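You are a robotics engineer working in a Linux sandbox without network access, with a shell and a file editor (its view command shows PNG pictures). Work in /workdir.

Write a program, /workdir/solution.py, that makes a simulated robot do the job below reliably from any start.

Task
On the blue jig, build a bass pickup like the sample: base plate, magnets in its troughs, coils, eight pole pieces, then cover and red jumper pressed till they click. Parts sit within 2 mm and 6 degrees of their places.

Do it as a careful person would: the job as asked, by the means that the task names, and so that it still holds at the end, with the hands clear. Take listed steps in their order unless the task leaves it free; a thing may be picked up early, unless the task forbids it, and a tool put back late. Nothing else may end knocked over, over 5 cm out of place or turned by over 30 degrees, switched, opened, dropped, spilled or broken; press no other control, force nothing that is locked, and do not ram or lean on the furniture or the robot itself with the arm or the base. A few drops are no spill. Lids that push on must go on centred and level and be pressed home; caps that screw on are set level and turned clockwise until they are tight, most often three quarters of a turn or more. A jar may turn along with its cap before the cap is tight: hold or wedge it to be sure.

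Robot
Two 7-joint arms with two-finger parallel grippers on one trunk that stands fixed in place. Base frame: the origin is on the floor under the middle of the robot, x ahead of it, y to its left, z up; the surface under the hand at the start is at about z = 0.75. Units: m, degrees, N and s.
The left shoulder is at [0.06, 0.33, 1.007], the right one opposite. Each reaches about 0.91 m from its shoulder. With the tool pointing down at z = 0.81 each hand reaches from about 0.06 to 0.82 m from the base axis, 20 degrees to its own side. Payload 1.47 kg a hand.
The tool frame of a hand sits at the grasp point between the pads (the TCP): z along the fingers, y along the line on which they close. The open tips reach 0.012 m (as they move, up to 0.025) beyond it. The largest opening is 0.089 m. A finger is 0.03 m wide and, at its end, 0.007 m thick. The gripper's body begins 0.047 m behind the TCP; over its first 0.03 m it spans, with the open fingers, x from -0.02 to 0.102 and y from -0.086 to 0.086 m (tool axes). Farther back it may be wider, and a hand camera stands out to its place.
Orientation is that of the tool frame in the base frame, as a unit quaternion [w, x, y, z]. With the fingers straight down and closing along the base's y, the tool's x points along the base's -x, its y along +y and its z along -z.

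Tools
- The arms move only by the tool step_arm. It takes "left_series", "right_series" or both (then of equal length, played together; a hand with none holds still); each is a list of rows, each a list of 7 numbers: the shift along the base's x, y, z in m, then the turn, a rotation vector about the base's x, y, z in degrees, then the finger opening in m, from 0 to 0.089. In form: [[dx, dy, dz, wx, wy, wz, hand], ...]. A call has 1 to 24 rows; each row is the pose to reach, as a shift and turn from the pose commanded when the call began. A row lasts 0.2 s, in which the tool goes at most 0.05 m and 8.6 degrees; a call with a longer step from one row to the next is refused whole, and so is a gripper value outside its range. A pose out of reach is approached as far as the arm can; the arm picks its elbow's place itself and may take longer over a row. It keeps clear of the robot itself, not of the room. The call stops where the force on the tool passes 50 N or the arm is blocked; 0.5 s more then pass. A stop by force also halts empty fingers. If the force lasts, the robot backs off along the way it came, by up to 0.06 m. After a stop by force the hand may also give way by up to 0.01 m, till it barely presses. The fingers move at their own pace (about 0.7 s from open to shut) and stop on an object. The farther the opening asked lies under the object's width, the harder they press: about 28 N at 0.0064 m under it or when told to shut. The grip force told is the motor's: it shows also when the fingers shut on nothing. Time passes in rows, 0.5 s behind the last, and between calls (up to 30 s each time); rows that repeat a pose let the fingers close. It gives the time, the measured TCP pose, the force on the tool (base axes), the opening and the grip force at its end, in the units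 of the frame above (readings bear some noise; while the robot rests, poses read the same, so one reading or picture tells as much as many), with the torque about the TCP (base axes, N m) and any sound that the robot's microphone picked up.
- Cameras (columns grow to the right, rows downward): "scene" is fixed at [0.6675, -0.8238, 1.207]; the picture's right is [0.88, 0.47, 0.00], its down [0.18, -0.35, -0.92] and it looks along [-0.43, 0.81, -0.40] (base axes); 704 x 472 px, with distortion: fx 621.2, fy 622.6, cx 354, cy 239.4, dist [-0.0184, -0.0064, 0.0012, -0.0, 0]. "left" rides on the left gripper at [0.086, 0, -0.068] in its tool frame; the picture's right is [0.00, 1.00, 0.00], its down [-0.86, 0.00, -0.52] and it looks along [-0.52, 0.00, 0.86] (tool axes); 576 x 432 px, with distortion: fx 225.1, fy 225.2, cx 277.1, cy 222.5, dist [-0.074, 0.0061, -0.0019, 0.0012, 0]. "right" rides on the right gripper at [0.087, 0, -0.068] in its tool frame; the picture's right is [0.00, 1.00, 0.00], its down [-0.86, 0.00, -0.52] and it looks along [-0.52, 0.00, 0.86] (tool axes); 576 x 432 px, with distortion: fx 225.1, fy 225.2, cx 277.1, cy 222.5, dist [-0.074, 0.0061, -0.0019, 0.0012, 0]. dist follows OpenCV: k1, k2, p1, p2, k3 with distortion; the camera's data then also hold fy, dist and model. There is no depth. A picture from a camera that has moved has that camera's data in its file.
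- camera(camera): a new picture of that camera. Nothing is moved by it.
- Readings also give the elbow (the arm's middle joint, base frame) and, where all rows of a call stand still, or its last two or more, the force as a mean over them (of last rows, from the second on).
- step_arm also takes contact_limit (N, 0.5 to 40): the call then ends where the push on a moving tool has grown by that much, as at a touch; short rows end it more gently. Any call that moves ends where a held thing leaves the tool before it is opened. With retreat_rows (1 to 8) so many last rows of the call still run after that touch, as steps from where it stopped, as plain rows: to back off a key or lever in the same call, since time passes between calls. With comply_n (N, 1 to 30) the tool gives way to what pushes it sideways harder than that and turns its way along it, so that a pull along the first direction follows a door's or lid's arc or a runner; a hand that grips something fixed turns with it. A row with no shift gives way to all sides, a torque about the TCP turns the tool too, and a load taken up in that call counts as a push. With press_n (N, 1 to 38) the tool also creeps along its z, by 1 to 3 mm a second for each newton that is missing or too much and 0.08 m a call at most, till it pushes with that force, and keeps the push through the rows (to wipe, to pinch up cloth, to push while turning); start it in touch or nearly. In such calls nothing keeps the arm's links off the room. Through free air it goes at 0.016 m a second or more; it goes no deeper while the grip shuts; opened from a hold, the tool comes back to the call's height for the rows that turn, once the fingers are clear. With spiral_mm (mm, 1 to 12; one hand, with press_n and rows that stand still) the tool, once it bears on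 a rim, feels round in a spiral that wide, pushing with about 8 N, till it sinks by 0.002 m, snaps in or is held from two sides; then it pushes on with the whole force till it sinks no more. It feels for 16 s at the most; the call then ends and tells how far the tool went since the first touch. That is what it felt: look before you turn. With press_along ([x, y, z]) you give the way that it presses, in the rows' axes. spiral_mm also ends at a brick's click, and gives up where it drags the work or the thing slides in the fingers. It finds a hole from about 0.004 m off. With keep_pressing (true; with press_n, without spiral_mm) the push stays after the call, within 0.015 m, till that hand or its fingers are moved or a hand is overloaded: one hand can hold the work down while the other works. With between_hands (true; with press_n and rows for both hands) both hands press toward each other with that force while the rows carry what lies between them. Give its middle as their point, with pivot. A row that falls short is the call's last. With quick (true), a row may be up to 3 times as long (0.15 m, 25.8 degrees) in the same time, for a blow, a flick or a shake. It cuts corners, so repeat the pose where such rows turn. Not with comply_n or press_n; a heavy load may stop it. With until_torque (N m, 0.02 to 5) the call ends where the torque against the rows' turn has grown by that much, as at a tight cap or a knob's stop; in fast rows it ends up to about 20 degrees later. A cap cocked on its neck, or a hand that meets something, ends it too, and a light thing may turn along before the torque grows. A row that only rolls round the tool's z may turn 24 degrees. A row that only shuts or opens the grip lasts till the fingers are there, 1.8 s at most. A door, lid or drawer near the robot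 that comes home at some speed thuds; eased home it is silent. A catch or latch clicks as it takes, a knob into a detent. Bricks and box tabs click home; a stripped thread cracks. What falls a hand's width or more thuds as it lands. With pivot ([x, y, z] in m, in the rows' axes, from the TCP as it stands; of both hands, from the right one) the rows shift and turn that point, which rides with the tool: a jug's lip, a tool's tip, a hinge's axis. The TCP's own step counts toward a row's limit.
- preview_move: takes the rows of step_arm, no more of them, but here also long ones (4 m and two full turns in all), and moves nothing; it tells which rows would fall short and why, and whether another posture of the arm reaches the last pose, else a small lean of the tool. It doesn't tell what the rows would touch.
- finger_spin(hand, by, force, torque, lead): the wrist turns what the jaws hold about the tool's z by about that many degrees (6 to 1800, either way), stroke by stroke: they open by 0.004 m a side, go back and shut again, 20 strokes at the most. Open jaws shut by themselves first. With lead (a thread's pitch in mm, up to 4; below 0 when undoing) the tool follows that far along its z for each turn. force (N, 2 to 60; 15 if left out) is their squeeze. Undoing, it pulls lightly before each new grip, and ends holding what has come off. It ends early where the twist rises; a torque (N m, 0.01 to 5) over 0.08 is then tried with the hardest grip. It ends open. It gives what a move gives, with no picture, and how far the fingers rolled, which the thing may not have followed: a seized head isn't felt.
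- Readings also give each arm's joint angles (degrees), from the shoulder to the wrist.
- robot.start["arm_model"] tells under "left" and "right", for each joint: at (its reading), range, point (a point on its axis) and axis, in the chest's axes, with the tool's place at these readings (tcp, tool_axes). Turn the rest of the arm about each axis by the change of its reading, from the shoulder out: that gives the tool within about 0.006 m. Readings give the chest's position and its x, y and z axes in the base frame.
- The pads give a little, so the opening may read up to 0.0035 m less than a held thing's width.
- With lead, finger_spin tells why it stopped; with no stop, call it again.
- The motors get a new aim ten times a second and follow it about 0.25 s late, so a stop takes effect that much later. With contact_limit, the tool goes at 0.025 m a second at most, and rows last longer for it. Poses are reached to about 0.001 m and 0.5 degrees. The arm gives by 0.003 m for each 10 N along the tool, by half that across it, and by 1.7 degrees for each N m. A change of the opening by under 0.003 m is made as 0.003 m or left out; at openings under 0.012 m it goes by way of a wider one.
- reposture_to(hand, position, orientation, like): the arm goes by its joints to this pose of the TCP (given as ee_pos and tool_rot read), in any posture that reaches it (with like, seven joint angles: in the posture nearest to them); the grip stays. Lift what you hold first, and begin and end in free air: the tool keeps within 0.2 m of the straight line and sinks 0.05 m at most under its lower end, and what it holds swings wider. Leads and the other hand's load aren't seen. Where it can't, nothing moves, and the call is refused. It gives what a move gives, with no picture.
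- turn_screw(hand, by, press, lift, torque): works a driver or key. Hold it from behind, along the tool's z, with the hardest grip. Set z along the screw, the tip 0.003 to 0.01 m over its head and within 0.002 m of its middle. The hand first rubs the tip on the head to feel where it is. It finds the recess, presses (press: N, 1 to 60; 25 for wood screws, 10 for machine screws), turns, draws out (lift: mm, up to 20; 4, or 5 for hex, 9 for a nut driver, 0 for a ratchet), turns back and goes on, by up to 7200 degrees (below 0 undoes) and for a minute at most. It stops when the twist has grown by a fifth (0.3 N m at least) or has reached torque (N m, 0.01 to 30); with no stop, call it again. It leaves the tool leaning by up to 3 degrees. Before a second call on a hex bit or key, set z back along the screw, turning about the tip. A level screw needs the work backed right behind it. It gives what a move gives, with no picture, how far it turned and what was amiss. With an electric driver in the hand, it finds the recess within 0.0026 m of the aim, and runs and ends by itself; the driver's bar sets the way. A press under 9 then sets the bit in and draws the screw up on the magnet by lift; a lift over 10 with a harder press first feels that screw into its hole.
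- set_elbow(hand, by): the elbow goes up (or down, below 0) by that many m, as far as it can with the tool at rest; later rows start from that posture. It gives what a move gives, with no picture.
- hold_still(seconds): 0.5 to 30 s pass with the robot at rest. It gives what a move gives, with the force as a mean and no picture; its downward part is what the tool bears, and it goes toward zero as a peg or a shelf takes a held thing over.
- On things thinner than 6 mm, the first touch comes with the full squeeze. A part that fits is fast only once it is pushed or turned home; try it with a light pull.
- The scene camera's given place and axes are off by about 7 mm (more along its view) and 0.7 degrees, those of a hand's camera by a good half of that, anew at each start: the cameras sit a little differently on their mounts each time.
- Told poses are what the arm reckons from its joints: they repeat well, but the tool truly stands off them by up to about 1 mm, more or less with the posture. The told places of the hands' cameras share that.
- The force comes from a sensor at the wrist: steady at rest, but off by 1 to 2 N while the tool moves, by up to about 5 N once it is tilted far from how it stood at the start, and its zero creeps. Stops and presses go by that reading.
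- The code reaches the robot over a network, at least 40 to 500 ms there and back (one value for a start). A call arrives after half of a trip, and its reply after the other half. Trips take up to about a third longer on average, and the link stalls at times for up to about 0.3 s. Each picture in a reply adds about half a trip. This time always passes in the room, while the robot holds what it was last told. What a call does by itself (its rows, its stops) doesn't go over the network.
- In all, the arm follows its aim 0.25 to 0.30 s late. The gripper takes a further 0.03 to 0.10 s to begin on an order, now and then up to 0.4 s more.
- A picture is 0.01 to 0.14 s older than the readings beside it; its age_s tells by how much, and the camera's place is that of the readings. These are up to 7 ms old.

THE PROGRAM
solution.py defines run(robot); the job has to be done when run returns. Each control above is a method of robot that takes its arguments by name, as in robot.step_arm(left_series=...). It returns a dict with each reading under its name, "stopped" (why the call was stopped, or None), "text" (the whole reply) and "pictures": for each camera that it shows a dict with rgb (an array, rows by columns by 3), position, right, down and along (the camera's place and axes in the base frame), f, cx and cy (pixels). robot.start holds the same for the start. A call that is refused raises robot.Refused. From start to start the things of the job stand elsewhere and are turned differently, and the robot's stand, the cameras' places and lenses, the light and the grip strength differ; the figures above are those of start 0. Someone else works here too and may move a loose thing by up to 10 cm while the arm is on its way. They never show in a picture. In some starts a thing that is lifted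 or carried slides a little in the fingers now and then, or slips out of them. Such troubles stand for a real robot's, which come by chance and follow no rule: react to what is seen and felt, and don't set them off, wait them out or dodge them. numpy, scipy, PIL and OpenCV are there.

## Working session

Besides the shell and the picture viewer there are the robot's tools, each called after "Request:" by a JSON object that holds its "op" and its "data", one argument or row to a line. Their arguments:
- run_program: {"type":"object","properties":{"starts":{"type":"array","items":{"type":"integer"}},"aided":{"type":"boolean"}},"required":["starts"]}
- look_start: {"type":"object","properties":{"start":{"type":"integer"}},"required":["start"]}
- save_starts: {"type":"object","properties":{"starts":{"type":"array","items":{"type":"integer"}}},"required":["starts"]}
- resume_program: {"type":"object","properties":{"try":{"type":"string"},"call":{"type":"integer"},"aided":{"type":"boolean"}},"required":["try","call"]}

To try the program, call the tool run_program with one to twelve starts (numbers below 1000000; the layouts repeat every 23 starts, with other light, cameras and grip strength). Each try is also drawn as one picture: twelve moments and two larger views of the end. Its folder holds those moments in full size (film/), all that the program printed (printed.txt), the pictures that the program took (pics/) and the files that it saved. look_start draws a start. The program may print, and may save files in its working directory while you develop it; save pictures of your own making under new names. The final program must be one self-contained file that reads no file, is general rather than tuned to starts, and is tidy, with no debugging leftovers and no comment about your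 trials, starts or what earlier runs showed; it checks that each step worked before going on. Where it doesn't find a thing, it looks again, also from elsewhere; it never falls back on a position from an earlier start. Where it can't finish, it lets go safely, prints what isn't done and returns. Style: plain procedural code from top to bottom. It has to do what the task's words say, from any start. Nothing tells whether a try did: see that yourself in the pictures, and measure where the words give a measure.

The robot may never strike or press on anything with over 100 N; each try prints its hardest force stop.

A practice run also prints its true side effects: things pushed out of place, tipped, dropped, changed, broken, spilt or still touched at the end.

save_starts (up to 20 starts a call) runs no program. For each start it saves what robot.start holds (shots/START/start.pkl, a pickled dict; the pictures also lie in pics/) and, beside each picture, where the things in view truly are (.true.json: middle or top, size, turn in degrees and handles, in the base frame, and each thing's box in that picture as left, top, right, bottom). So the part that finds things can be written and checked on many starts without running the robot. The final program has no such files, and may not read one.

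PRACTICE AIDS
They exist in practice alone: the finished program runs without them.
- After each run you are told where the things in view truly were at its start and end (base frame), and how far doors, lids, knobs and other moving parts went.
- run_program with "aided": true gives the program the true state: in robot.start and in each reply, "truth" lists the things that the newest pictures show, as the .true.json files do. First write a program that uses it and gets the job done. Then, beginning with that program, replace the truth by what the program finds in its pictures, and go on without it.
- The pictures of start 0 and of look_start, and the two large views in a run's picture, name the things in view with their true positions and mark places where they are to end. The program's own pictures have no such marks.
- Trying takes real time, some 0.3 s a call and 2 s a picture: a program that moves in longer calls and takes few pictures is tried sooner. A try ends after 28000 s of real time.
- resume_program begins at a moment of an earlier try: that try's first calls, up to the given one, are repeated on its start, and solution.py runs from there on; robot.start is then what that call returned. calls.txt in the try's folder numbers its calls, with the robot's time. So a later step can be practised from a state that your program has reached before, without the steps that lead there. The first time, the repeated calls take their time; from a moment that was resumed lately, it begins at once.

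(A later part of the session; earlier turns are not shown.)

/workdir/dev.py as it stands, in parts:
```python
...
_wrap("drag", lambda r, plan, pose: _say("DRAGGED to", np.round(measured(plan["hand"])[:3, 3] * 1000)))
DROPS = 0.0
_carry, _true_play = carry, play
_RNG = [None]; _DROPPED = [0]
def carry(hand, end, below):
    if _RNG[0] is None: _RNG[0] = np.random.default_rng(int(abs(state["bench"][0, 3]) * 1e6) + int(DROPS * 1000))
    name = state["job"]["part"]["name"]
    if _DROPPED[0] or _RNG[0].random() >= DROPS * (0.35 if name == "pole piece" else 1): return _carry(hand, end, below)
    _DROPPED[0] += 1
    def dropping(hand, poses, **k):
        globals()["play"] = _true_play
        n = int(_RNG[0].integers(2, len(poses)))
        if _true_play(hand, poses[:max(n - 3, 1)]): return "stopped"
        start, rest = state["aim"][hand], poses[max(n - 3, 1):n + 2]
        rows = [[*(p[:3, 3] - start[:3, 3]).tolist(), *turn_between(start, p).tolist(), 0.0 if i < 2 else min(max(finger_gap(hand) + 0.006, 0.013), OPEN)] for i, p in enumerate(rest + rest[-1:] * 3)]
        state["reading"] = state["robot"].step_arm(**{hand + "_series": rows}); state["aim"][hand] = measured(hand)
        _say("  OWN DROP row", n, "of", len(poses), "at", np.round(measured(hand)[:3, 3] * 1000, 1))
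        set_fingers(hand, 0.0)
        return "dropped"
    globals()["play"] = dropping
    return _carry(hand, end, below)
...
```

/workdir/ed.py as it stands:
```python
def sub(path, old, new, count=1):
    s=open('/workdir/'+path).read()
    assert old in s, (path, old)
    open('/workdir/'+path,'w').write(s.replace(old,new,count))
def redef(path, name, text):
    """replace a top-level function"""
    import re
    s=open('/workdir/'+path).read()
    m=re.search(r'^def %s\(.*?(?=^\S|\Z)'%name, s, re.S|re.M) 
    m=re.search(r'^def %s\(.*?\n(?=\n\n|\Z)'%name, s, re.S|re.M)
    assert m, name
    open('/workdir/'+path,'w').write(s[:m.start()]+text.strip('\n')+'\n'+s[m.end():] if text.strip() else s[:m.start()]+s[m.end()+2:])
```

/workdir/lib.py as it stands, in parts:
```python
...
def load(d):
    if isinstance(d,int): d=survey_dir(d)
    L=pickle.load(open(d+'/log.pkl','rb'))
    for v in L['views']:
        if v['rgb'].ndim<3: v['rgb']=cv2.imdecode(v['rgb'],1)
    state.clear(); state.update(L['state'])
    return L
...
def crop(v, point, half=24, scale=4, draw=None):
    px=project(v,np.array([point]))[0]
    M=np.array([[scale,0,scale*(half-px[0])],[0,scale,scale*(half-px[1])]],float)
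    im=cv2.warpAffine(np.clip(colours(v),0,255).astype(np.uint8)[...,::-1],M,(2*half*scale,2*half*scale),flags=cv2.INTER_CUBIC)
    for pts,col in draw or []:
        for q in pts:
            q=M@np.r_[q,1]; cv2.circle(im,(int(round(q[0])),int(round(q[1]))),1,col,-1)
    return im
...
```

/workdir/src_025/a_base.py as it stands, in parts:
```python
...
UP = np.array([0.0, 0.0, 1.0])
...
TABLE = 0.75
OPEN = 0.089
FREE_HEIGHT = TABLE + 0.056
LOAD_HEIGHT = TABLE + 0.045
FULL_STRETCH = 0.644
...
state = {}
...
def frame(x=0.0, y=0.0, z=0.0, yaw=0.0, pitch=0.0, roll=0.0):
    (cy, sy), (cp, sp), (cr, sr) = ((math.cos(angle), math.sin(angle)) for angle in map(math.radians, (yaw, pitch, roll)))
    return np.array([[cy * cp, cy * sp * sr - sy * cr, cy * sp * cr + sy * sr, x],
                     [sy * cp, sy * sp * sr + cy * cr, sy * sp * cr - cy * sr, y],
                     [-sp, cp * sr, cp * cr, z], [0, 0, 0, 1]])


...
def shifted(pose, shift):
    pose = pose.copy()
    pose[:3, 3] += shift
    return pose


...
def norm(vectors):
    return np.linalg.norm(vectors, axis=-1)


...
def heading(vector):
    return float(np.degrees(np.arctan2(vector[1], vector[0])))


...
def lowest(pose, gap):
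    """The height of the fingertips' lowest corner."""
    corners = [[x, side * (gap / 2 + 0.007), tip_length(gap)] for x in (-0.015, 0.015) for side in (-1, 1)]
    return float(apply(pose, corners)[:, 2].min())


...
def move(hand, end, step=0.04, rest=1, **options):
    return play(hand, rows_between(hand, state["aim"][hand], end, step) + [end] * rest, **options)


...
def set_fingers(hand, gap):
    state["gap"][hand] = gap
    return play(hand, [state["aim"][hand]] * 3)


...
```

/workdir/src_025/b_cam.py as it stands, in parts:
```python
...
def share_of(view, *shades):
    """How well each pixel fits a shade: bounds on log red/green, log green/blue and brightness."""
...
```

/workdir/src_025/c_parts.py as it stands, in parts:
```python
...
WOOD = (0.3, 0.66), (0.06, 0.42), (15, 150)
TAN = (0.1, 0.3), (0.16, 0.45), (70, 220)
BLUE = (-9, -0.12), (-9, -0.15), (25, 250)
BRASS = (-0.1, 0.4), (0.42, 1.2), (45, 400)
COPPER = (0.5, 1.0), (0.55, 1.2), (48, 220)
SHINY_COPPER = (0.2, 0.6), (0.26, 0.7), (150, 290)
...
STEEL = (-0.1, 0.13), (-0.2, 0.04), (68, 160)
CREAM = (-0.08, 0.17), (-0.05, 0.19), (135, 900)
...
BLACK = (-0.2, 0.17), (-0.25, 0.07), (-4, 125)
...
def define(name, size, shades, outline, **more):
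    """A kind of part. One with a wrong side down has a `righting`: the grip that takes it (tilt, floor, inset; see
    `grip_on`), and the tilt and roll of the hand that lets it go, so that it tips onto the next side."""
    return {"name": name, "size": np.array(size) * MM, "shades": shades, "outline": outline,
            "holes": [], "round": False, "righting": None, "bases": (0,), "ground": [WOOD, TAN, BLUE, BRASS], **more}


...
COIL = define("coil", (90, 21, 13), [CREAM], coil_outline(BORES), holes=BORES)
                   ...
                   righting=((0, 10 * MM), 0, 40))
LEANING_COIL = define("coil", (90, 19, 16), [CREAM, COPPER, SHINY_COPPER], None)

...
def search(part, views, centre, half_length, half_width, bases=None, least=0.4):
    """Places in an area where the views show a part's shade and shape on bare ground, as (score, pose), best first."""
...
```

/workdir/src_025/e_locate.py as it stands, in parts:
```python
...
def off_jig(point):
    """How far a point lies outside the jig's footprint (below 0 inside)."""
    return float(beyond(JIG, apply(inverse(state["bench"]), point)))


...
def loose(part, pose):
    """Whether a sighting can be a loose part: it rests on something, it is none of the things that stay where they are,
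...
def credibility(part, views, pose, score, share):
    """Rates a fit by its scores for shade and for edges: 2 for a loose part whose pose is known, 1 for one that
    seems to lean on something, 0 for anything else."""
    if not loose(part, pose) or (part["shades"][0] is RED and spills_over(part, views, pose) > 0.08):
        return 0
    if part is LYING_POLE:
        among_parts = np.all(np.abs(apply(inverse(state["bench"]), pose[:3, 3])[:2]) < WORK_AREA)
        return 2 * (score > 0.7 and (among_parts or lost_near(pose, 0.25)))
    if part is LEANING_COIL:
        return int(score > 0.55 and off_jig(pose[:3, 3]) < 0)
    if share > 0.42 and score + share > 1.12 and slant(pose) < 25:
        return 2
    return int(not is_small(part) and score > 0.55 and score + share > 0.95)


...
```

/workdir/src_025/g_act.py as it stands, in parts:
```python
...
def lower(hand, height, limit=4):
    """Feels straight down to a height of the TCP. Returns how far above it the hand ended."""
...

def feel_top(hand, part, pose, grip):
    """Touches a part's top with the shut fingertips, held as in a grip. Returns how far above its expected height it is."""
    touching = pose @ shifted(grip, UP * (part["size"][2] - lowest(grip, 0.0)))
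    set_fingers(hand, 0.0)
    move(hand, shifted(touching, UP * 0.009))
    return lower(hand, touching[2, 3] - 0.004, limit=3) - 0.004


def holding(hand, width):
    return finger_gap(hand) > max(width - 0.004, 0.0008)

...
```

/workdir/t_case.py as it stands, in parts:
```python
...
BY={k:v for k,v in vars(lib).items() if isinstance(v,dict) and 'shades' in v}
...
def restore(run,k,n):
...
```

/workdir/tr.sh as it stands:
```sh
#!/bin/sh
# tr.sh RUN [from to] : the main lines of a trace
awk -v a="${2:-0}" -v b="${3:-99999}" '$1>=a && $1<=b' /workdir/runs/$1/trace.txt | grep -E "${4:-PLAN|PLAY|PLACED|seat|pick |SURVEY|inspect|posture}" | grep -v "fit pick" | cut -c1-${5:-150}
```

```bash
cd /workdir && python3 - <<'EOF'
from ed import *
redef('src/g_act.py','feel_top','''
def feel_top(hand, part, pose, grip):
    """Touches a part's top with the fingertips, held as in a grip; on a coil they go either side of the bores.
    Returns how far above its expected height the top is."""
    gap = NARROW if part is COIL else 0.0
    touching = pose @ shifted(grip, UP * (part["size"][2] - lowest(grip, gap)))
    set_fingers(hand, gap)
    move(hand, shifted(touching, UP * 0.009))
    return lower(hand, touching[2, 3] - 0.004, limit=3) - 0.004
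''')
sub('src/a_base.py','OPEN = 0.089\n','OPEN = 0.089\nNARROW = 0.0125\n')
for f in ('src/f_plan.py','src/g_act.py'):
    s=open(f).read(); print(f,s.count('0.0125')); open(f,'w').write(s.replace('0.0125','NARROW'))
EOF
grep -n "NARROW" src/*.py | cut -c1-140; cat > /tmp/t1.py <<'EOF'
import sys; sys.path.insert(0,'/workdir')
from t_case import *
ims=[]
for r,k,n in (('025','52',75),('025','52',83),('023','45',87),('023','45',95)):
    L,point=restore(r,k,n); views=L['views'][n-1:n+1]
    print(k,n,[(round(s,2),np.round(p[:3,3]*1000),round(heading(p[:3,0])),loose(LEANING_COIL,p)) for s,p in search(LEANING_COIL,views,state['bench'],0.12,0.08,(17,22,28),0.3)[:2]])
    for v in views if n in (75,87) else ():
        im=crop(v,state['bench'][:3,3]+UP*0.03,100,2); s=share_of(v,*LEANING_COIL['shades']); v2=dict(v,rgb=np.where(s[...,None]>0.5,np.uint8([0,200,0]),v['rgb'])); ims.append(np.vstack([im[80:320],crop(v2,state['bench'][:3,3]+UP*0.03,100,2)[80:320]]))
cv2.imwrite('v/a.png',np.hstack(ims))
EOF
python3 /tmp/t1.py; grep -h FEEL runs/02[45]_*/trace.txt | awk '{k=$4" "$(NF-1); n[k]++; s[k]+=$NF; if(!(k in lo)||$NF<lo[k])lo[k]=$NF; if(!(k in hi)||$NF>hi[k])hi[k]=$NF} END{for(k in n) print k,n[k],s[k]/n[k],lo[k],hi[k]}'
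```

```text
src/f_plan.py 2
src/g_act.py 2
src/a_base.py:14:NARROW = 0.0125
src/f_plan.py:144:                        yield cost + 10, take, grip, width, max(width + 0.004, NARROW)
src/f_plan.py:148:                yield 50 + tilt / 2 + abs(yaw % 180 - 90) / 2, grip, grip, 0.0024, NARROW
src/g_act.py:53:    gap = NARROW if part is COIL else 0.0
src/g_act.py:66:    set_fingers(hand, max(width + 0.0035, NARROW))
src/g_act.py:293:                if not travel(hand, drawn_in(hand, hover), NARROW):
52 75 [(0.51, array([692.,   9., 767.]), -90, True)]
52 83 [(0.51, array([692.,   7., 767.]), -90, True)]
45 87 [(0.63, array([646.,  -1., 778.]), -135, True)]
45 95 [(0.6, array([644.,   0., 778.]), -129, True)]
magnet bedded 56 -0.0378571 -0.69 2.01
coil bedded 52 -0.443269 -1.47 0.01
base bedded 24 -0.340417 -0.74 0.18
magnet pick 53 -0.805849 -2.61 1.01
coil pick 61 -1.30016 -2.39 1.91
```

View /workdir/v/a.png

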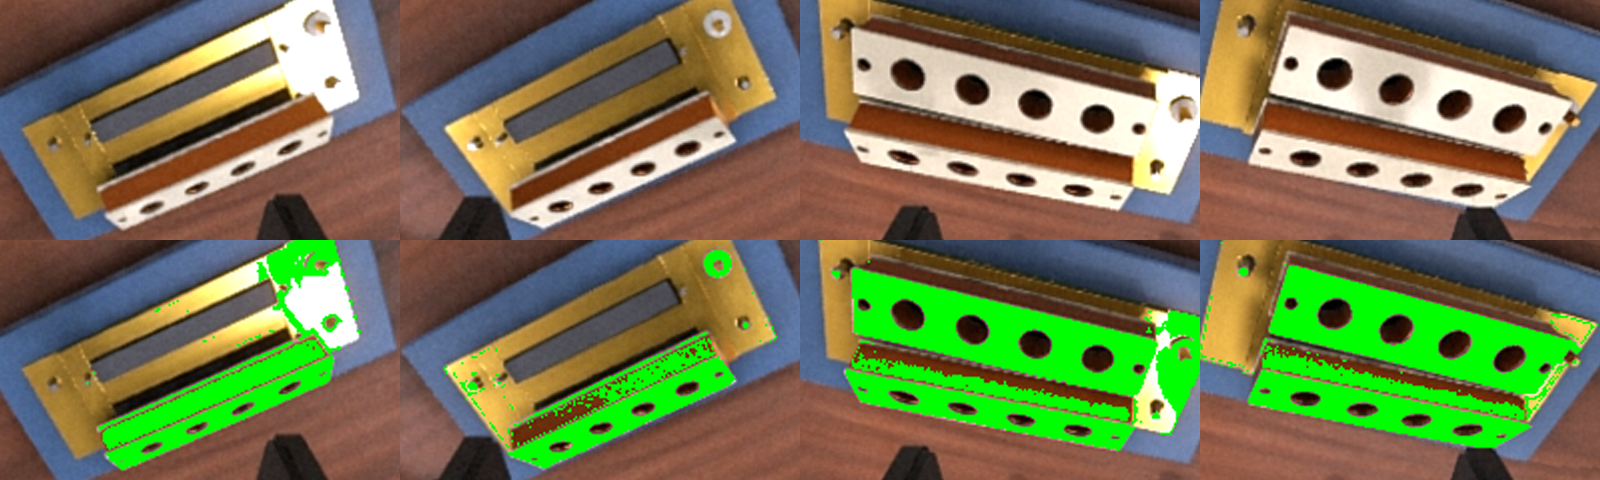

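```bash
cd /workdir && python3 - <<'EOF'
from ed import *
sub('src/c_parts.py','''LEANING_COIL = define("coil", (90, 19, 16), [CREAM, COPPER, SHINY_COPPER], None)''','''LEANING_COIL = define("coil", (90, 21, 16), [CREAM, COPPER, SHINY_COPPER], None, ground=[WOOD, TAN, BLUE, BRASS, BLACK, STEEL])''')
EOF
cat > /tmp/t1.py <<'EOF'
import sys; sys.path.insert(0,'/workdir')
from t_case import *
pos=[];neg=[]
for d in sorted(glob.glob('runs/%s_*'%sys.argv[1])):
    r,k=d[5:].split('_start'); lines=open(d+'/trace.txt').read().splitlines()
    ns=sorted({int(l.split()[1][1:]) for l in lines if ' sighted coil' in l and ('secure' in l or 'fallen' in l) or 'sighted magnet fit_all' in l})
    L=load(d)
    for n in ns:
        snap=max(int(l.split()[3]) for l in lines if l.split()[2]=='SNAP' and int(l.split()[1][1:])<=n)
        S=pickle.loads(L['snaps'][snap]['state']); state.update(S); state['fixtures']=[(BY[p],a,b) for p,a,b in S['fixtures']]; state['missed']=[]
        views=L['views'][n-1:n+1]
        if sum(p is COIL for p,_,_ in state['fixtures'])>1: continue
        f=[(s,p) for s,p in search(LEANING_COIL,views,state['bench'],0.12,0.08,(17,22,28),0.1) if loose(LEANING_COIL,p) and off_jig(p[:3,3])<0]
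        T=[t for t in L['truth'][n] if 'coil' in t['name'] and off_jig(np.array(t['centre']))<0 and loose(COIL,frame(*t['centre'],t['yaw']))]
        (pos if T else neg).append((round(f[0][0],2) if f else 0,k,n,T[0]['tilt'] if T else ''))
print('pos',sorted(pos)); print('neg',len(neg),sorted(neg)[-4:])
EOF
(python3 /tmp/t1.py 025 > /tmp/a.txt 2>&1 & python3 /tmp/t1.py 023 > /tmp/b.txt 2>&1; wait); cat /tmp/a.txt /tmp/b.txt | cut -c1-400
```

```text
pos [(0.52, '52', 165, 23), (0.55, '52', 112, 32), (0.55, '52', 117, 32), (0.56, '52', 110, 32), (0.56, '52', 122, 26), (0.57, '52', 127, 26), (0.57, '52', 131, 26), (0.62, '52', 140, 17), (0.63, '52', 71, 36), (0.68, '52', 73, 36), (0.77, '52', 159, 36), (0.77, '52', 161, 36)]
neg 26 [(0.12, '63', 53, ''), (0.12, '64', 65, ''), (0.14, '66', 75, ''), (0.16, '66', 65, '')]
pos [(0.51, '29', 126, 22), (0.52, '29', 128, 22), (0.53, '37', 89, 16), (0.53, '37', 91, 16), (0.59, '39', 100, 16), (0.6, '37', 96, 0), (0.64, '44', 164, 4), (0.64, '44', 166, 4), (0.71, '45', 85, 26)]
neg 35 [(0.13, '35', 66, ''), (0.13, '35', 74, ''), (0.13, '35', 89, ''), (0.44, '29', 80, '')]
```

```bash
cd /workdir && sed -i 's/return int(score > 0.55 and off_jig/return int(score > 0.45 and off_jig/' src/e_locate.py && python3 - <<'EOF'
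from ed import *
sub('dev.py','DROPS = 0.0','DROPS = 0.45')
sub('dev.py','''    if _DROPPED[0] or _RNG''','''    if _DROPPED[0] or norm(state["bench"][:2, 3] - [0.715, 0.005]) < 0.01 or _RNG''')
sub('dev.py','''n = int(_RNG[0].integers(2, len(poses)))''','''n = int(_RNG[0].integers(2, len(poses) if _RNG[0].random() < 0.3 else max(3, min(15, len(poses) - 4))))''')
EOF
./build.sh dev
```

```text
(no output)
```

Request:
{"op": "run_program", "data": {
  "starts": [75,98,121,69,83,90,91,81,95,78,71,82],
  "aided": true
}}

```text
start 75: the program ran to its end; ended at 1293 s after 611 calls; force stops 0; side effects: none; picture: runs/026_start75/film.png
truly, at the start (base frame, m): base plate middle [0.728, 0.427, 0.767], turned -120.0 degrees; magnet bar middle [0.649, 0.19, 0.764], turned -93.0 degrees; wound coil middle [0.71, 0.411, 0.756], turned -57.0 degrees; magnet bar middle [0.601, 0.19, 0.764], turned -88.0 degrees; wound coil middle [0.579, 0.305, 0.756], turned -65.0 degrees; pole piece middle [0.612, 0.042, 0.759], turned 158.0 degrees; pole piece middle [0.647, -0.342, 0.759], turned -130.0 degrees; pole piece middle [0.569, -0.081, 0.759], turned 29.0 degrees; pole piece middle [0.725, -0.216, 0.759], turned 87.0 degrees; pole piece middle [0.561, -0.302, 0.759], turned 81.0 degrees; pole piece middle [0.564, -0.008, 0.759], turned 70.0 degrees; pole piece middle [0.694, -0.108, 0.759], turned -26.0 degrees; pole piece middle [0.685, 0.13, 0.759], turned 7.0 degrees; pickup cover middle [0.751, -0.139, 0.759], turned -93.0 degrees; red jumper middle [0.74, 0.267, 0.756], turned -19.0 degrees; pole rack middle [0.61, -0.18, 0.754], turned -90.0 degrees
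truly, at the end (base frame, m): base plate middle [0.716, 0.005, 0.772], turned -90.0 degrees; wound coil middle [0.727, 0.005, 0.779], turned -90.0 degrees; wound coil middle [0.705, 0.005, 0.779], turned 90.0 degrees; pole piece middle [0.705, -0.023, 0.782], turned 69.0 degrees; pole piece middle [0.727, -0.005, 0.782], turned 58.0 degrees; pole piece middle [0.705, 0.033, 0.782], turned -56.0 degrees; pole piece middle [0.727, 0.033, 0.782], turned 12.0 degrees; pole piece middle [0.705, -0.005, 0.782], turned -77.0 degrees; pole piece middle [0.705, 0.014, 0.782], turned -16.0 degrees; pole piece middle [0.727, 0.014, 0.782], turned -81.0 degrees; pole piece middle [0.727, -0.024, 0.782], turned 63.0 degrees; pickup cover middle [0.716, 0.005, 0.78], turned -90.0 degrees; red jumper middle [0.729, -0.052, 0.779], turned -30.0 degrees
The pickup is built.
real 971 cpu 64 views 161

start 98: the program ran to its end; ended at 1211 s after 670 calls; force stops 0; side effects: none; picture: runs/026_start98/film.png
truly, at the start (base frame, m): base plate middle [0.728, 0.427, 0.767], turned -120.0 degrees; magnet bar middle [0.649, 0.19, 0.764], turned -93.0 degrees; wound coil middle [0.71, 0.411, 0.756], turned -57.0 degrees; magnet bar middle [0.601, 0.19, 0.764], turned -88.0 degrees; wound coil middle [0.579, 0.305, 0.756], turned -65.0 degrees; pole piece middle [0.612, 0.042, 0.759], turned 158.0 degrees; pole piece middle [0.647, -0.342, 0.759], turned -130.0 degrees; pole piece middle [0.569, -0.081, 0.759], turned 29.0 degrees; pole piece middle [0.725, -0.216, 0.759], turned 87.0 degrees; pole piece middle [0.561, -0.302, 0.759], turned 81.0 degrees; pole piece middle [0.564, -0.008, 0.759], turned 70.0 degrees; pole piece middle [0.694, -0.108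, 0.759], turned -26.0 degrees; pole piece middle [0.685, 0.13, 0.759], turned 7.0 degrees; pickup cover middle [0.751, -0.139, 0.759], turned -93.0 degrees; red jumper middle [0.74, 0.267, 0.756], turned -19.0 degrees; pole rack middle [0.61, -0.18, 0.754], turned -90.0 degrees
truly, at the end (base frame, m): base plate middle [0.715, 0.005, 0.772], turned -90.0 degrees; pole piece middle [0.705, -0.004, 0.782], turned 25.0 degrees; pole piece middle [0.727, 0.016, 0.782], turned 169.0 degrees; pole piece middle [0.705, -0.023, 0.782], turned -146.0 degrees; pole piece middle [0.727, 0.034, 0.782], turned 11.0 degrees; pole piece middle [0.705, 0.034, 0.782], turned -68.0 degrees; pole piece middle [0.705, 0.015, 0.782], turned -56.0 degrees; pole piece middle [0.727, -0.023, 0.782], turned 145.0 degrees; pole piece middle [0.727, -0.004, 0.782], turned 64.0 degrees; pickup cover middle [0.715, 0.005, 0.78], turned -90.0 degrees; red jumper middle [0.728, -0.052, 0.779], turned -46.0 degrees
The pickup is built.
real 1010 cpu 74 views 173

start 121: the program ran to its end; ended at 1369 s after 708 calls; force stops 0; side effects: none; picture: runs/026_start121/film.png
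truly, at the start (base frame, m): base plate middle [0.728, 0.427, 0.767], turned -120.0 degrees; magnet bar middle [0.649, 0.19, 0.764], turned -93.0 degrees; wound coil middle [0.71, 0.411, 0.756], turned -57.0 degrees; magnet bar middle [0.601, 0.19, 0.764], turned -88.0 degrees; wound coil middle [0.579, 0.305, 0.756], turned -65.0 degrees; pole piece middle [0.612, 0.042, 0.759], turned 158.0 degrees; pole piece middle [0.647, -0.342, 0.759], turned -130.0 degrees; pole piece middle [0.569, -0.081, 0.759], turned 29.0 degrees; pole piece middle [0.725, -0.216, 0.759], turned 87.0 degrees; pole piece middle [0.561, -0.302, 0.759], turned 81.0 degrees; pole piece middle [0.564, -0.008, 0.759], turned 70.0 degrees; pole piece middle [0.694, -0.108, 0.759], turned -26.0 degrees; pole piece middle [0.685, 0.13, 0.759], turned 7.0 degrees; pickup cover middle [0.751, -0.139, 0.759], turned -93.0 degrees; red jumper middle [0.74, 0.267, 0.756], turned -19.0 degrees; pole rack middle [0.61, -0.18, 0.754], turned -90.0 degrees
truly, at the end (base frame, m): base plate middle [0.715, 0.005, 0.772], turned -89.0 degrees; wound coil middle [0.727, 0.006, 0.779], turned 91.0 degrees; pole piece middle [0.704, 0.015, 0.782], turned 69.0 degrees; pole piece middle [0.726, 0.015, 0.782], turned 147.0 degrees; pole piece middle [0.705, -0.023, 0.782], turned -146.0 degrees; pole piece middle [0.726, 0.034, 0.782], turned -11.0 degrees; pole piece middle [0.727, -0.003, 0.782], turned -102.0 degrees; pole piece middle [0.704, -0.004, 0.782], turned 0.0 degrees; pole piece middle [0.704, 0.034, 0.782], turned -138.0 degrees; pole piece middle [0.727, -0.023, 0.782], turned 54.0 degrees; pickup cover middle [0.715, 0.005, 0.78], turned -89.0 degrees; red jumper middle [0.729, -0.052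, 0.779], turned -32.0 degrees
The pickup is built.
real 1107 cpu 77 views 178

start 69: the program ran to its end; ended at 1505 s after 765 calls; force stops 0; side effects: none; picture: runs/026_start69/film.png
truly, at the start (base frame, m): base plate middle [0.387, 0.413, 0.756], turned 81.0 degrees; magnet bar middle [0.432, 0.135, 0.764], turned -92.0 degrees; wound coil middle [0.527, 0.298, 0.756], turned -78.0 degrees; magnet bar middle [0.384, 0.134, 0.764], turned -87.0 degrees; wound coil middle [0.425, 0.241, 0.756], turned -176.0 degrees; pole piece middle [0.305, -0.096, 0.759], turned 104.0 degrees; pole piece middle [0.361, -0.374, 0.759], turned -117.0 degrees; pole piece middle [0.391, 0.06, 0.759], turned -154.0 degrees; pole piece middle [0.652, -0.154, 0.759], turned -129.0 degrees; pole piece middle [0.39, -0.129, 0.759], turned 106.0 degrees; pole piece middle [0.539, -0.091, 0.759], turned 91.0 degrees; pole piece middle [0.356, 0.063, 0.759], turned -21.0 degrees; pole piece middle [0.543, -0.037, 0.759], turned 125.0 degrees; pickup cover middle [0.46, -0.204, 0.759], turned -112.0 degrees; red jumper middle [0.312, 0.076, 0.756], turned 75.0 degrees; mounted sample middle [0.48, -0.36, 0.767], turned -90.0 degrees
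truly, at the end (base frame, m): base plate middle [0.466, -0.045, 0.772], turned -90.0 degrees; wound coil middle [0.477, -0.045, 0.779], turned 90.0 degrees; pole piece middle [0.455, -0.016, 0.782], turned -93.0 degrees; pole piece middle [0.477, -0.054, 0.782], turned 98.0 degrees; pole piece middle [0.455, -0.054, 0.782], turned 122.0 degrees; pole piece middle [0.477, -0.073, 0.782], turned 100.0 degrees; pole piece middle [0.477, -0.035, 0.782], turned -79.0 degrees; pole piece middle [0.455, -0.073, 0.782], turned -88.0 degrees; pole piece middle [0.455, -0.035, 0.782], turned -109.0 degrees; pole piece middle [0.477, -0.016, 0.782], turned -56.0 degrees; pickup cover middle [0.466, -0.045, 0.78], turned -90.0 degrees; red jumper middle [0.479, -0.102, 0.779], turned 2.0 degrees; mounted sample middle [0.48, -0.36, 0.767], turned -90.0 degrees; guitar pick middle [0.618, 0.505, 0.752], turned -110.0 degrees; pick tray middle [0.62, 0.47, 0.759], turned -90.0 degrees; guitar pick middle [0.618, 0.471, 0.753], turned -85.0 degrees
The pickup is built.
real 1153 cpu 81 views 194

start 83: the program ran to its end; ended at 1364 s after 720 calls; force stops 0; side effects: none; picture: runs/026_start83/film.png
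truly, at the start (base frame, m): base plate middle [0.798, 0.212, 0.764], turned 45.0 degrees; magnet bar middle [0.71, 0.201, 0.764], turned -131.0 degrees; wound coil middle [0.912, 0.316, 0.756], turned -113.0 degrees; magnet bar middle [0.672, 0.23, 0.764], turned -126.0 degrees; wound coil middle [0.746, 0.313, 0.756], turned -128.0 degrees; pole piece middle [0.371, 0.025, 0.759], turned -61.0 degrees; pole piece middle [0.514, 0.102, 0.759], turned 135.0 degrees; pole piece middle [0.317, -0.088, 0.759], turned -86.0 degrees; pole piece middle [0.379, -0.076, 0.759], turned -50.0 degrees; pole piece middle [0.496, -0.035, 0.759], turned 11.0 degrees; pole piece middle [0.687, -0.008, 0.759], turned -148.0 degrees; pole piece middle [0.534, 0.122, 0.759], turned -87.0 degrees; pole piece middle [0.565, 0.156, 0.759], turned 110.0 degrees; pickup cover middle [0.545, -0.053, 0.759], turned -136.0 degrees; red jumper middle [0.56, -0.127, 0.756], turned 23.0 degrees; mounted sample middle [0.438, -0.17, 0.767], turned -135.0 degrees
truly, at the end (base frame, m): base plate middle [0.651, 0.064, 0.772], turned -135.0 degrees; pole piece middle [0.664, 0.092, 0.782], turned -146.0 degrees; pole piece middle [0.652, 0.05, 0.782], turned -11.0 degrees; pole piece middle [0.639, 0.036, 0.782], turned 34.0 degrees; pole piece middle [0.679, 0.077, 0.782], turned 169.0 degrees; pole piece middle [0.624, 0.052, 0.782], turned 124.0 degrees; pole piece middle [0.666, 0.063, 0.782], turned 97.0 degrees; pole piece middle [0.637, 0.065, 0.782], turned 147.0 degrees; pole piece middle [0.65, 0.079, 0.782], turned -31.0 degrees; pickup cover middle [0.651, 0.064, 0.78], turned 45.0 degrees; red jumper middle [0.62, 0.015, 0.779], turned 133.0 degrees; mounted sample middle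 [0.438, -0.17, 0.767], turned -135.0 degrees
The pickup is built.
real 1114 cpu 81 views 169

start 90: the program ran to its end; ended at 2491 s after 1451 calls; force stops 0; side effects: none; picture: runs/026_start90/film.png
truly, at the start (base frame, m): base plate middle [0.7, 0.365, 0.763], turned -127.0 degrees; magnet bar middle [0.656, 0.061, 0.764], turned -90.0 degrees; wound coil middle [0.776, 0.372, 0.756], turned -55.0 degrees; magnet bar middle [0.608, 0.059, 0.764], turned -85.0 degrees; wound coil middle [0.607, 0.237, 0.756], turned -24.0 degrees; pole piece middle [0.792, -0.009, 0.759], turned 41.0 degrees; pole piece middle [0.708, -0.203, 0.759], turned 103.0 degrees; pole piece middle [0.788, -0.059, 0.759], turned 100.0 degrees; pole piece middle [0.59, -0.07, 0.759], turned -75.0 degrees; pole piece middle [0.55, -0.254, 0.759], turned -56.0 degrees; pole piece middle [0.6, -0.418, 0.759], turned 45.0 degrees; pole piece middle [0.598, -0.37, 0.759], turned 122.0 degrees; pole piece middle [0.624, -0.045, 0.759], turned 108.0 degrees; pickup cover middle [0.741, -0.275, 0.759], turned -163.0 degrees; red jumper middle [0.567, -0.182, 0.756], turned 164.0 degrees; parts rest middle [0.666, 0.062, 0.756], turned -87.0 degrees
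truly, at the end (base frame, m): base plate middle [0.716, -0.095, 0.772], turned -90.0 degrees; wound coil middle [0.69, -0.092, 0.777], turned 72.0 degrees; magnet bar middle [0.705, -0.094, 0.77], turned 90.0 degrees; wound coil middle [0.727, -0.095, 0.779], turned 90.0 degrees; pole piece middle [0.727, -0.085, 0.782], turned -56.0 degrees; pole piece middle [0.727, -0.066, 0.782], turned 11.0 degrees; pole piece middle [0.705, -0.103, 0.782], turned 66.0 degrees; pole piece middle [0.727, -0.104, 0.782], turned -169.0 degrees; pole piece middle [0.686, -0.1, 0.779], turned -164.0 degrees; pole piece middle [0.727, -0.123, 0.782], turned -46.0 degrees; pole piece middle [0.698, -0.064, 0.782], turned 53.0 degrees; pole piece middle [0.702, -0.126, 0.782], turned 10.0 degrees; pickup cover middle [0.741, -0.275, 0.759], turned -163.0 degrees; red jumper middle [0.567, -0.182, 0.756], turned 164.0 degrees; pole rack middle [0.61, -0.28, 0.754], turned -90.0 degrees
Not done: pole pieces, cover, red jumper.
real 2004 cpu 319 views 492

start 91: the program ran to its end; ended at 309 s after 197 calls; force stops 0; side effects: none; picture: runs/026_start91/film.png
truly, at the start (base frame, m): base plate middle [0.928, 0.269, 0.756], turned 67.0 degrees; magnet bar middle [0.716, 0.179, 0.764], turned -134.0 degrees; wound coil middle [0.88, 0.166, 0.756], turned -147.0 degrees; magnet bar middle [0.68, 0.21, 0.764], turned -129.0 degrees; wound coil middle [0.794, 0.221, 0.756], turned -40.0 degrees; pole piece middle [0.572, 0.046, 0.759], turned -11.0 degrees; pole piece middle [0.539, -0.017, 0.759], turned 56.0 degrees; pole piece middle [0.671, -0.088, 0.759], turned -125.0 degrees; pole piece middle [0.331, -0.216, 0.759], turned -160.0 degrees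; pole piece middle [0.67, -0.18, 0.759], turned -18.0 degrees; pole piece middle [0.518, 0.025, 0.759], turned 13.0 degrees; pole piece middle [0.722, -0.044, 0.759], turned 48.0 degrees; pole piece middle [0.507, -0.029, 0.759], turned 88.0 degrees; pickup cover middle [0.546, -0.133, 0.759], turned -138.0 degrees; red jumper middle [0.602, 0.155, 0.756], turned 115.0 degrees; mounted sample middle [0.438, -0.24, 0.767], turned -135.0 degrees
truly, at the end (base frame, m): base plate middle [1.016, 0.294, 0.756], turned 73.0 degrees; magnet bar middle [0.716, 0.179, 0.764], turned -134.0 degrees; wound coil middle [0.88, 0.166, 0.756], turned -147.0 degrees; magnet bar middle [0.68, 0.21, 0.764], turned -129.0 degrees; wound coil middle [0.794, 0.221, 0.756], turned -40.0 degrees; pole piece middle [0.572, 0.046, 0.759], turned -11.0 degrees; pole piece middle [0.539, -0.017, 0.759], turned 56.0 degrees; pole piece middle [0.671, -0.088, 0.759], turned -125.0 degrees; pole piece middle [0.331, -0.216, 0.759], turned -160.0 degrees; pole piece middle [0.67, -0.18, 0.759], turned -18.0 degrees; pole piece middle [0.518, 0.025, 0.759], turned 13.0 degrees; pole piece middle [0.722, -0.044, 0.759], turned 48.0 degrees; pole piece middle [0.507, -0.029, 0.759], turned 88.0 degrees; pickup cover middle [0.546, -0.133, 0.759], turned -138.0 degrees; red jumper middle [0.602, 0.155, 0.756], turned 115.0 degrees; mounted sample middle [0.438, -0.24, 0.767], turned -135.0 degrees
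Not done: base plate, magnets, coils, pole pieces, cover, red jumper.
real 249 cpu 29 views 87

start 81: the program ran to its end; ended at 2548 s after 1337 calls; force stops 1, the hardest at 50 N; side effects: none; picture: runs/026_start81/film.png
truly, at the start (base frame, m): base plate middle [0.617, 0.153, 0.756], turned 45.0 degrees; magnet bar middle [0.766, 0.189, 0.764], turned -138.0 degrees; wound coil middle [0.91, 0.398, 0.756], turned -142.0 degrees; magnet bar middle [0.732, 0.223, 0.764], turned -133.0 degrees; wound coil middle [0.876, 0.271, 0.756], turned -73.0 degrees; pole piece middle [0.549, 0.082, 0.759], turned 81.0 degrees; pole piece middle [0.61, -0.043, 0.759], turned 46.0 degrees; pole piece middle [0.433, 0.015, 0.759], turned 4.0 degrees; pole piece middle [0.349, -0.114, 0.759], turned 23.0 degrees; pole piece middle [0.632, 0.07, 0.759], turned 168.0 degrees; pole piece middle [0.369, -0.069, 0.759], turned -3.0 degrees; pole piece middle [0.522, -0.121, 0.759], turned -114.0 degrees; pole piece middle [0.565, 0.053, 0.759], turned 81.0 degrees; pickup cover middle [0.614, -0.113, 0.759], turned -129.0 degrees; red jumper middle [0.815, 0.013, 0.756], turned 68.0 degrees; mounted sample middle [0.474, -0.205, 0.767], turned -135.0 degrees
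truly, at the end (base frame, m): base plate middle [0.686, 0.028, 0.772], turned -135.0 degrees; wound coil middle [0.693, 0.02, 0.779], turned -135.0 degrees; pole piece middle [0.714, 0.04, 0.782], turned -53.0 degrees; pole piece middle [0.716, -0.017, 0.755], turned 45.0 degrees; pole piece middle [0.671, 0.029, 0.782], turned -147.0 degrees; pole piece middle [0.698, 0.056, 0.782], turned -101.0 degrees; pole piece middle [0.658, 0.015, 0.782], turned 56.0 degrees; pole piece middle [0.673, 0.0, 0.782], turned 121.0 degrees; pole piece middle [0.685, 0.042, 0.782], turned 56.0 degrees; pole piece middle [0.7, 0.027, 0.782], turned -146.0 degrees; pickup cover middle [0.686, 0.028, 0.78], turned 45.0 degrees; red jumper middle [0.655, -0.021, 0.779], turned -131.0 degrees; mounted sample middle [0.474, -0.205, 0.767], turned -135.0 degrees
The pickup is built.
real 2158 cpu 151 views 306

start 95: the program ran to its end; ended at 1344 s after 772 calls; force stops 0; side effects: none; picture: runs/026_start95/film.png
truly, at the start (base frame, m): base plate middle [0.844, 0.199, 0.766], turned 170.0 degrees; magnet bar middle [0.726, 0.115, 0.764], turned -135.0 degrees; wound coil middle [0.612, 0.064, 0.756], turned 177.0 degrees; magnet bar middle [0.691, 0.147, 0.764], turned -130.0 degrees; wound coil middle [0.829, 0.162, 0.756], turned -161.0 degrees; pole piece middle [0.696, 0.039, 0.759], turned 86.0 degrees; pole piece middle [0.631, -0.004, 0.759], turned 131.0 degrees; pole piece middle [0.448, -0.042, 0.759], turned 21.0 degrees; pole piece middle [0.33, -0.245, 0.759], turned 168.0 degrees; pole piece middle [0.588, -0.02, 0.759], turned 76.0 degrees; pole piece middle [0.577, -0.049, 0.759], turned -16.0 degrees; pole piece middle [0.526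, -0.062, 0.759], turned -43.0 degrees; pole piece middle [0.691, -0.138, 0.759], turned 0.0 degrees; pickup cover middle [0.542, -0.209, 0.759], turned -110.0 degrees; red jumper middle [0.639, -0.221, 0.756], turned 151.0 degrees; pole rack middle [0.445, -0.134, 0.754], turned -135.0 degrees
truly, at the end (base frame, m): base plate middle [0.65, -0.077, 0.772], turned -135.0 degrees; wound coil middle [0.658, -0.085, 0.779], turned -135.0 degrees; wound coil middle [0.643, -0.069, 0.779], turned -135.0 degrees; pole piece middle [0.678, -0.065, 0.782], turned 122.0 degrees; pole piece middle [0.663, -0.05, 0.782], turned -102.0 degrees; pole piece middle [0.65, -0.063, 0.782], turned -34.0 degrees; pole piece middle [0.665, -0.079, 0.782], turned 124.0 degrees; pole piece middle [0.623, -0.09, 0.782], turned 145.0 degrees; pole piece middle [0.638, -0.105, 0.782], turned 146.0 degrees; pickup cover middle [0.65, -0.077, 0.78], turned -135.0 degrees; red jumper middle [0.619, -0.127, 0.779], turned -151.0 degrees; mounted sample middle [0.438, -0.311, 0.767], turned -135.0 degrees; microfibre cloth middle [0.626, -0.416, 0.753], its own corners [[0.61, -0.242, 0.753], [0.456, -0.424, 0.754], [0.64, -0.582, 0.753], [0.793, -0.399, 0.753]], 100% lying open
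The pickup is built.
real 1118 cpu 96 views 193

start 78: the program ran to its end; ended at 1406 s after 770 calls; force stops 0; side effects: none; picture: runs/026_start78/film.png
truly, at the start (base frame, m): base plate middle [0.652, 0.333, 0.756], turned 179.0 degrees; magnet bar middle [0.617, 0.208, 0.764], turned -90.0 degrees; wound coil middle [0.507, 0.436, 0.756], turned 50.0 degrees; magnet bar middle [0.569, 0.206, 0.764], turned -85.0 degrees; wound coil middle [0.62, 0.46, 0.756], turned -52.0 degrees; pole piece middle [0.563, 0.073, 0.759], turned -49.0 degrees; pole piece middle [0.507, -0.24, 0.759], turned -25.0 degrees; pole piece middle [0.59, -0.054, 0.759], turned 108.0 degrees; pole piece middle [0.571, 0.027, 0.759], turned 172.0 degrees; pole piece middle [0.541, 0.039, 0.759], turned 170.0 degrees; pole piece middle [0.558, -0.041, 0.759], turned 90.0 degrees; pole piece middle [0.491, -0.032, 0.759], turned -78.0 degrees; pole piece middle [0.572, -0.253, 0.759], turned -128.0 degrees; pickup cover middle [0.639, -0.126, 0.759], turned -94.0 degrees; red jumper middle [0.528, 0.289, 0.756], turned -120.0 degrees; parts rest middle [0.627, 0.209, 0.756], turned -87.0 degrees
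truly, at the end (base frame, m): base plate middle [0.665, 0.056, 0.772], turned -90.0 degrees; wound coil middle [0.676, 0.056, 0.779], turned 90.0 degrees; pole piece middle [0.655, 0.065, 0.782], turned -144.0 degrees; pole piece middle [0.676, 0.066, 0.782], turned -28.0 degrees; pole piece middle [0.676, 0.028, 0.782], turned 102.0 degrees; pole piece middle [0.655, 0.028, 0.782], turned 79.0 degrees; pole piece middle [0.655, 0.084, 0.782], turned 79.0 degrees; pole piece middle [0.676, 0.047, 0.782], turned 89.0 degrees; pole piece middle [0.655, 0.046, 0.782], turned -170.0 degrees; pole piece middle [0.676, 0.085, 0.782], turned -160.0 degrees; pickup cover middle [0.665, 0.056, 0.78], turned -90.0 degrees; red jumper middle [0.679, -0.001, 0.779], turned -16.0 degrees
The pickup is built.
real 1155 cpu 99 views 187

start 71: the program ran to its end; ended at 1236 s after 706 calls; force stops 0; side effects: none; picture: runs/026_start71/film.png
truly, at the start (base frame, m): base plate middle [0.549, 0.79, 0.756], turned -81.0 degrees; magnet bar middle [0.479, 0.636, 0.764], turned -92.0 degrees; wound coil middle [0.424, 0.737, 0.756], turned 122.0 degrees; magnet bar middle [0.431, 0.635, 0.764], turned -87.0 degrees; wound coil middle [0.558, 0.894, 0.756], turned 1.0 degrees; pole piece middle [0.586, 0.342, 0.759], turned -61.0 degrees; pole piece middle [0.434, 0.46, 0.759], turned -162.0 degrees; pole piece middle [0.515, 0.57, 0.759], turned -1.0 degrees; pole piece middle [0.449, 0.374, 0.759], turned 114.0 degrees; pole piece middle [0.395, 0.096, 0.759], turned -75.0 degrees; pole piece middle [0.416, 0.562, 0.759], turned -156.0 degrees; pole piece middle [0.514, 0.333, 0.759], turned 39.0 degrees; pole piece middle [0.354, 0.153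, 0.759], turned -113.0 degrees; pickup cover middle [0.384, 0.409, 0.759], turned 93.0 degrees; red jumper middle [0.455, 0.569, 0.756], turned 37.0 degrees; mounted sample middle [0.53, 0.14, 0.767], turned -90.0 degrees
truly, at the end (base frame, m): base plate middle [0.515, 0.454, 0.772], turned -91.0 degrees; pole piece middle [0.504, 0.483, 0.782], turned -162.0 degrees; pole piece middle [0.504, 0.445, 0.782], turned 99.0 degrees; pole piece middle [0.526, 0.483, 0.782], turned -92.0 degrees; pole piece middle [0.504, 0.464, 0.782], turned 26.0 degrees; pole piece middle [0.526, 0.445, 0.782], turned -170.0 degrees; pole piece middle [0.504, 0.426, 0.782], turned 56.0 degrees; pole piece middle [0.526, 0.464, 0.782], turned -56.0 degrees; pole piece middle [0.526, 0.426, 0.782], turned 156.0 degrees; pickup cover middle [0.515, 0.454, 0.78], turned -90.0 degrees; red jumper middle [0.528, 0.397, 0.779], turned 1.0 degrees; parts rest middle [0.489, 0.637, 0.756], turned -89.0 degrees; blue jig middle [0.515, 0.455, 0.762], turned -90.0 degrees; pole rack middle [0.41, 0.27, 0.754], turned -90.0 degrees; marker pen middle [0.635, 0.44, 0.759], turned -99.0 degrees; cross screwdriver middle [0.645, 0.72, 0.765], turned -97.0 degrees
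The pickup is built.
real 1036 cpu 76 views 169

start 82: the program ran to its end; ended at 2281 s after 1141 calls; force stops 0; side effects: none; picture: runs/026_start82/film.png
truly, at the start (base frame, m): base plate middle [0.883, 0.236, 0.763], turned 157.0 degrees; magnet bar middle [0.762, 0.161, 0.764], turned -138.0 degrees; wound coil middle [0.695, 0.11, 0.756], turned -57.0 degrees; magnet bar middle [0.728, 0.195, 0.764], turned -133.0 degrees; wound coil middle [0.83, 0.285, 0.756], turned -179.0 degrees; pole piece middle [0.826, -0.029, 0.759], turned -83.0 degrees; pole piece middle [0.594, 0.08, 0.759], turned 51.0 degrees; pole piece middle [0.516, -0.172, 0.759], turned 52.0 degrees; pole piece middle [0.427, -0.173, 0.759], turned 131.0 degrees; pole piece middle [0.554, -0.028, 0.759], turned -79.0 degrees; pole piece middle [0.595, 0.016, 0.759], turned 61.0 degrees; pole piece middle [0.61, 0.124, 0.759], turned -19.0 degrees; pole piece middle [0.628, -0.01, 0.759], turned 110.0 degrees; pickup cover middle [0.599, -0.195, 0.759], turned -148.0 degrees; red jumper middle [0.638, 0.05, 0.756], turned 26.0 degrees; pole rack middle [0.481, -0.099, 0.754], turned -135.0 degrees
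truly, at the end (base frame, m): base plate middle [0.686, -0.043, 0.772], turned -135.0 degrees; wound coil middle [0.694, -0.051, 0.779], turned -135.0 degrees; wound coil middle [0.679, -0.035, 0.779], turned -135.0 degrees; pole piece middle [0.672, -0.042, 0.782], turned 104.0 degrees; pole piece middle [0.701, -0.044, 0.782], turned 169.0 degrees; pole piece middle [0.699, -0.015, 0.782], turned -169.0 degrees; pole piece middle [0.687, -0.058, 0.782], turned -146.0 degrees; pole piece middle [0.659, -0.056, 0.782], turned -146.0 degrees; pole piece middle [0.674, -0.071, 0.782], turned -179.0 degrees; pole piece middle [0.685, -0.029, 0.782], turned 24.0 degrees; pole piece middle [0.714, -0.031, 0.782], turned 101.0 degrees; pickup cover middle [0.686, -0.043, 0.78], turned -135.0 degrees; red jumper middle [0.655, -0.093, 0.779], turned 176.0 degrees; mounted sample middle [0.474, -0.276, 0.767], turned -135.0 degrees; microfibre cloth middle [0.662, -0.381, 0.753], its own corners [[0.645, -0.206, 0.753], [0.491, -0.389, 0.754], [0.675, -0.546, 0.753], [0.829, -0.364, 0.753]], 100% lying open
The pickup is built.
real 1727 cpu 173 views 293
```

```bash
cd /workdir; ./tr.sh 026_start91 100 400 "PLAN|inspect|pick |OWN|SURVEY|DRAGGED" 130 | head -12; echo; ./tr.sh 026_start81 900 2300 "PLAN|inspect pole|pick F|OWN|SURVEY|seat|PLAY|PLACED|sighted.*(fallen|fit_all).*True" 125 | grep -v "PLAN.*direct tilt .* clash 0.0" | head -64
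```

```text
 125 v27 SURVEY {}
 132 v29 inspect base plate [927. 274. 754.] PLATE [928.1 272.6 748.7|0.0 -0.0 67.3]
 132 v29 PLAN left fetch tilt 41 skew 0 pin clash 0.0 [ 9. 40. 50.]
 136 v30 pick False None gap 12.0 F [ 0.5  1.  -0.1]
 144 v32 inspect base plate [928. 273. 749.] PLATE [1016.4 298.2 749.0|0.0 -0.0 73.0]
 144 v32 PLAN none
 158 v38 inspect base plate [928. 273. 749.] PLATE [1016.3 298.2 749.2|0.0 -0.0 73.1]
 158 v38 PLAN none
 205 v56 SURVEY {'wide': False}
 219 v58 inspect base plate [1014.  297.  754.] PLATE [1016.1 298.2 748.9|0.0 -0.0 73.0]
 219 v58 PLAN none
 278 v82 SURVEY {'wide': True}

 900 v114 seat False
 906 v116   sighted pole piece check_for_fallen [ 9. 12.] True
 910 v117 PLACED pole piece [0.0 0.0 0.0|0.0 0.0 -0.0]
 915 v119 inspect pole piece [698.  29. 750.] POLE [659.2 5.7 786.1|-0.0 -0.0 0.0]
 919 v120 pick False None gap 18.4 F [-0.1 -0.1  0.4]
 932 v124 inspect pole piece [659.   6. 786.] None
 959 v130 inspect pole piece [549.  83. 750.] POLE [548.8 83.2 749.9|-0.0 0.0 -0.0]
 981 v132 seat True
 984 v133 PLACED pole piece [0.0 0.0 0.0|0.0 0.0 -0.0]
 994 v135 inspect pole piece [632.  70. 750.] LYING_POLE [615.2 77.2 749.8|0.0 -0.0 164.3]
 994 v135 PLAN left tip tilt 55 skew 0  clash 0.0 [ -4. -80.  30.]
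1012 v136   OWN DROP row 14 of 21 at [630.6  87.8 828.8]
1026 v140 inspect pole piece [614.  73. 750.] POLE [570.0 51.2 756.2|-0.0 0.0 0.0]
1077 v144 seat False
1099 v148 inspect pole piece [608.  62. 750.] POLE [608.9 66.1 750.2|-0.0 -0.0 0.0]
1147 v152 seat False
1171 v156 inspect pole piece [606.  61. 750.] POLE [604.8 61.4 750.0|-0.0 -0.0 -0.0]
1216 v160 seat False
1240 v164 inspect pole piece [607.  62. 750.] POLE [606.3 61.5 750.1|-0.0 -0.0 0.0]
1292 v168 seat False
1316 v172 inspect pole piece [607.  62. 750.] POLE [605.1 61.3 750.2|0.0 -0.0 0.0]
1365 v176 seat False
1389 v180 inspect pole piece [607.  61. 750.] POLE [606.2 61.5 750.0|-0.0 0.0 -0.0]
1437 v184 seat False
1460 v188 inspect pole piece [607.  61. 750.] POLE [605.6 61.2 750.1|-0.0 -0.0 0.0]
1497 v191 seat True
1500 v192 PLACED pole piece [0.0 0.0 0.0|0.0 0.0 -0.0]
1516 v194 inspect pole piece [370. -70. 750.] POLE [370.7 -70.1 750.1|-0.0 0.0 0.0]
1567 v198 seat True
1570 v199 PLACED pole piece [0.0 -0.0 0.0|0.0 0.0 -0.0]
1578 v201 inspect pole piece [ 351. -114.  750.] POLE [350.7 -114.6 750.1|-0.0 -0.0 0.0]
1611 v203 seat True
1614 v204 PLACED pole piece [0.0 0.0 0.0|0.0 0.0 0.0]
1633 v206 inspect pole piece [ 523. -121.  750.] POLE [523.7 -122.5 750.2|0.0 -0.0 0.0]
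1633 v206 PLAN left direct tilt 0 skew 60  clash 5.0 
1672 v208 seat True
1675 v209 PLACED pole piece [0.0 0.0 0.0|0.0 0.0 0.0]
1683 v211 inspect pole piece [433.  15. 750.] POLE [432.5 15.6 750.1|-0.0 0.0 0.0]
1683 v211 PLAN left direct tilt 0 skew -60  clash 33.0 
1697 v212   OWN DROP row 7 of 24 at [516.2  20.7 828.7]
1699 v212 seat False
1709 v216 inspect pole piece [516.  20. 750.] POLE [482.1 19.1 759.1|0.0 0.0 0.0]
1736 v218 seat True
1739 v219 PLACED pole piece [0.0 0.0 0.0|0.0 0.0 0.0]
1748 v221 inspect pole piece [516.  20. 750.] None
1774 v227 inspect pole piece [555. 136. 750.] LYING_POLE [555.5 136.8 750.1|-0.0 0.0 133.6]
1774 v227 PLAN right fetch tilt 0 skew 0  clash 4.0 [  16. -144.   26.]
1804 v228 pick False None gap 18.7 F [-1.2  0.9  0.4]
1820 v230 inspect pole piece [555. 137. 750.] LYING_POLE [555.7 136.6 750.0|-0.0 0.0 136.6]
1820 v230 PLAN left fetch tilt 0 skew 0  clash 0.0 [  16. -144.   26.]
1846 v233 inspect pole piece [574. 119. 750.] LYING_POLE [574.0 118.7 750.2|0.0 -0.0 132.7]
1846 v233 PLAN left tip tilt 55 skew 0  clash 0.0 [  30. -114.   30.]
1877 v236 inspect pole piece [584. 111. 750.] POLE [584.2 105.6 750.1|-0.0 0.0 0.0]
1899 v238 seat True
1902 v239 PLACED pole piece [0.0 -0.0 0.0|0.0 0.0 0.0]
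1909 v241   sighted pole piece fit_all [-29.  12.] True
1909 v241   sighted pole piece fit_all [-10.  12.] True
1909 v241   sighted pole piece fit_all [ 9. 12.] True
1909 v241   sighted pole piece fit_all [28. 12.] True
1909 v241   sighted pole piece fit_all [-29. -11.] True
1909 v241   sighted pole piece fit_all [-10. -11.] True
1909 v241   sighted pole piece fit_all [  9. -11.] True
1909 v241   sighted pole piece fit_all [ 28. -11.] True
1925 v245 PLAN left direct tilt 0 skew 0  clash 2.0 
```

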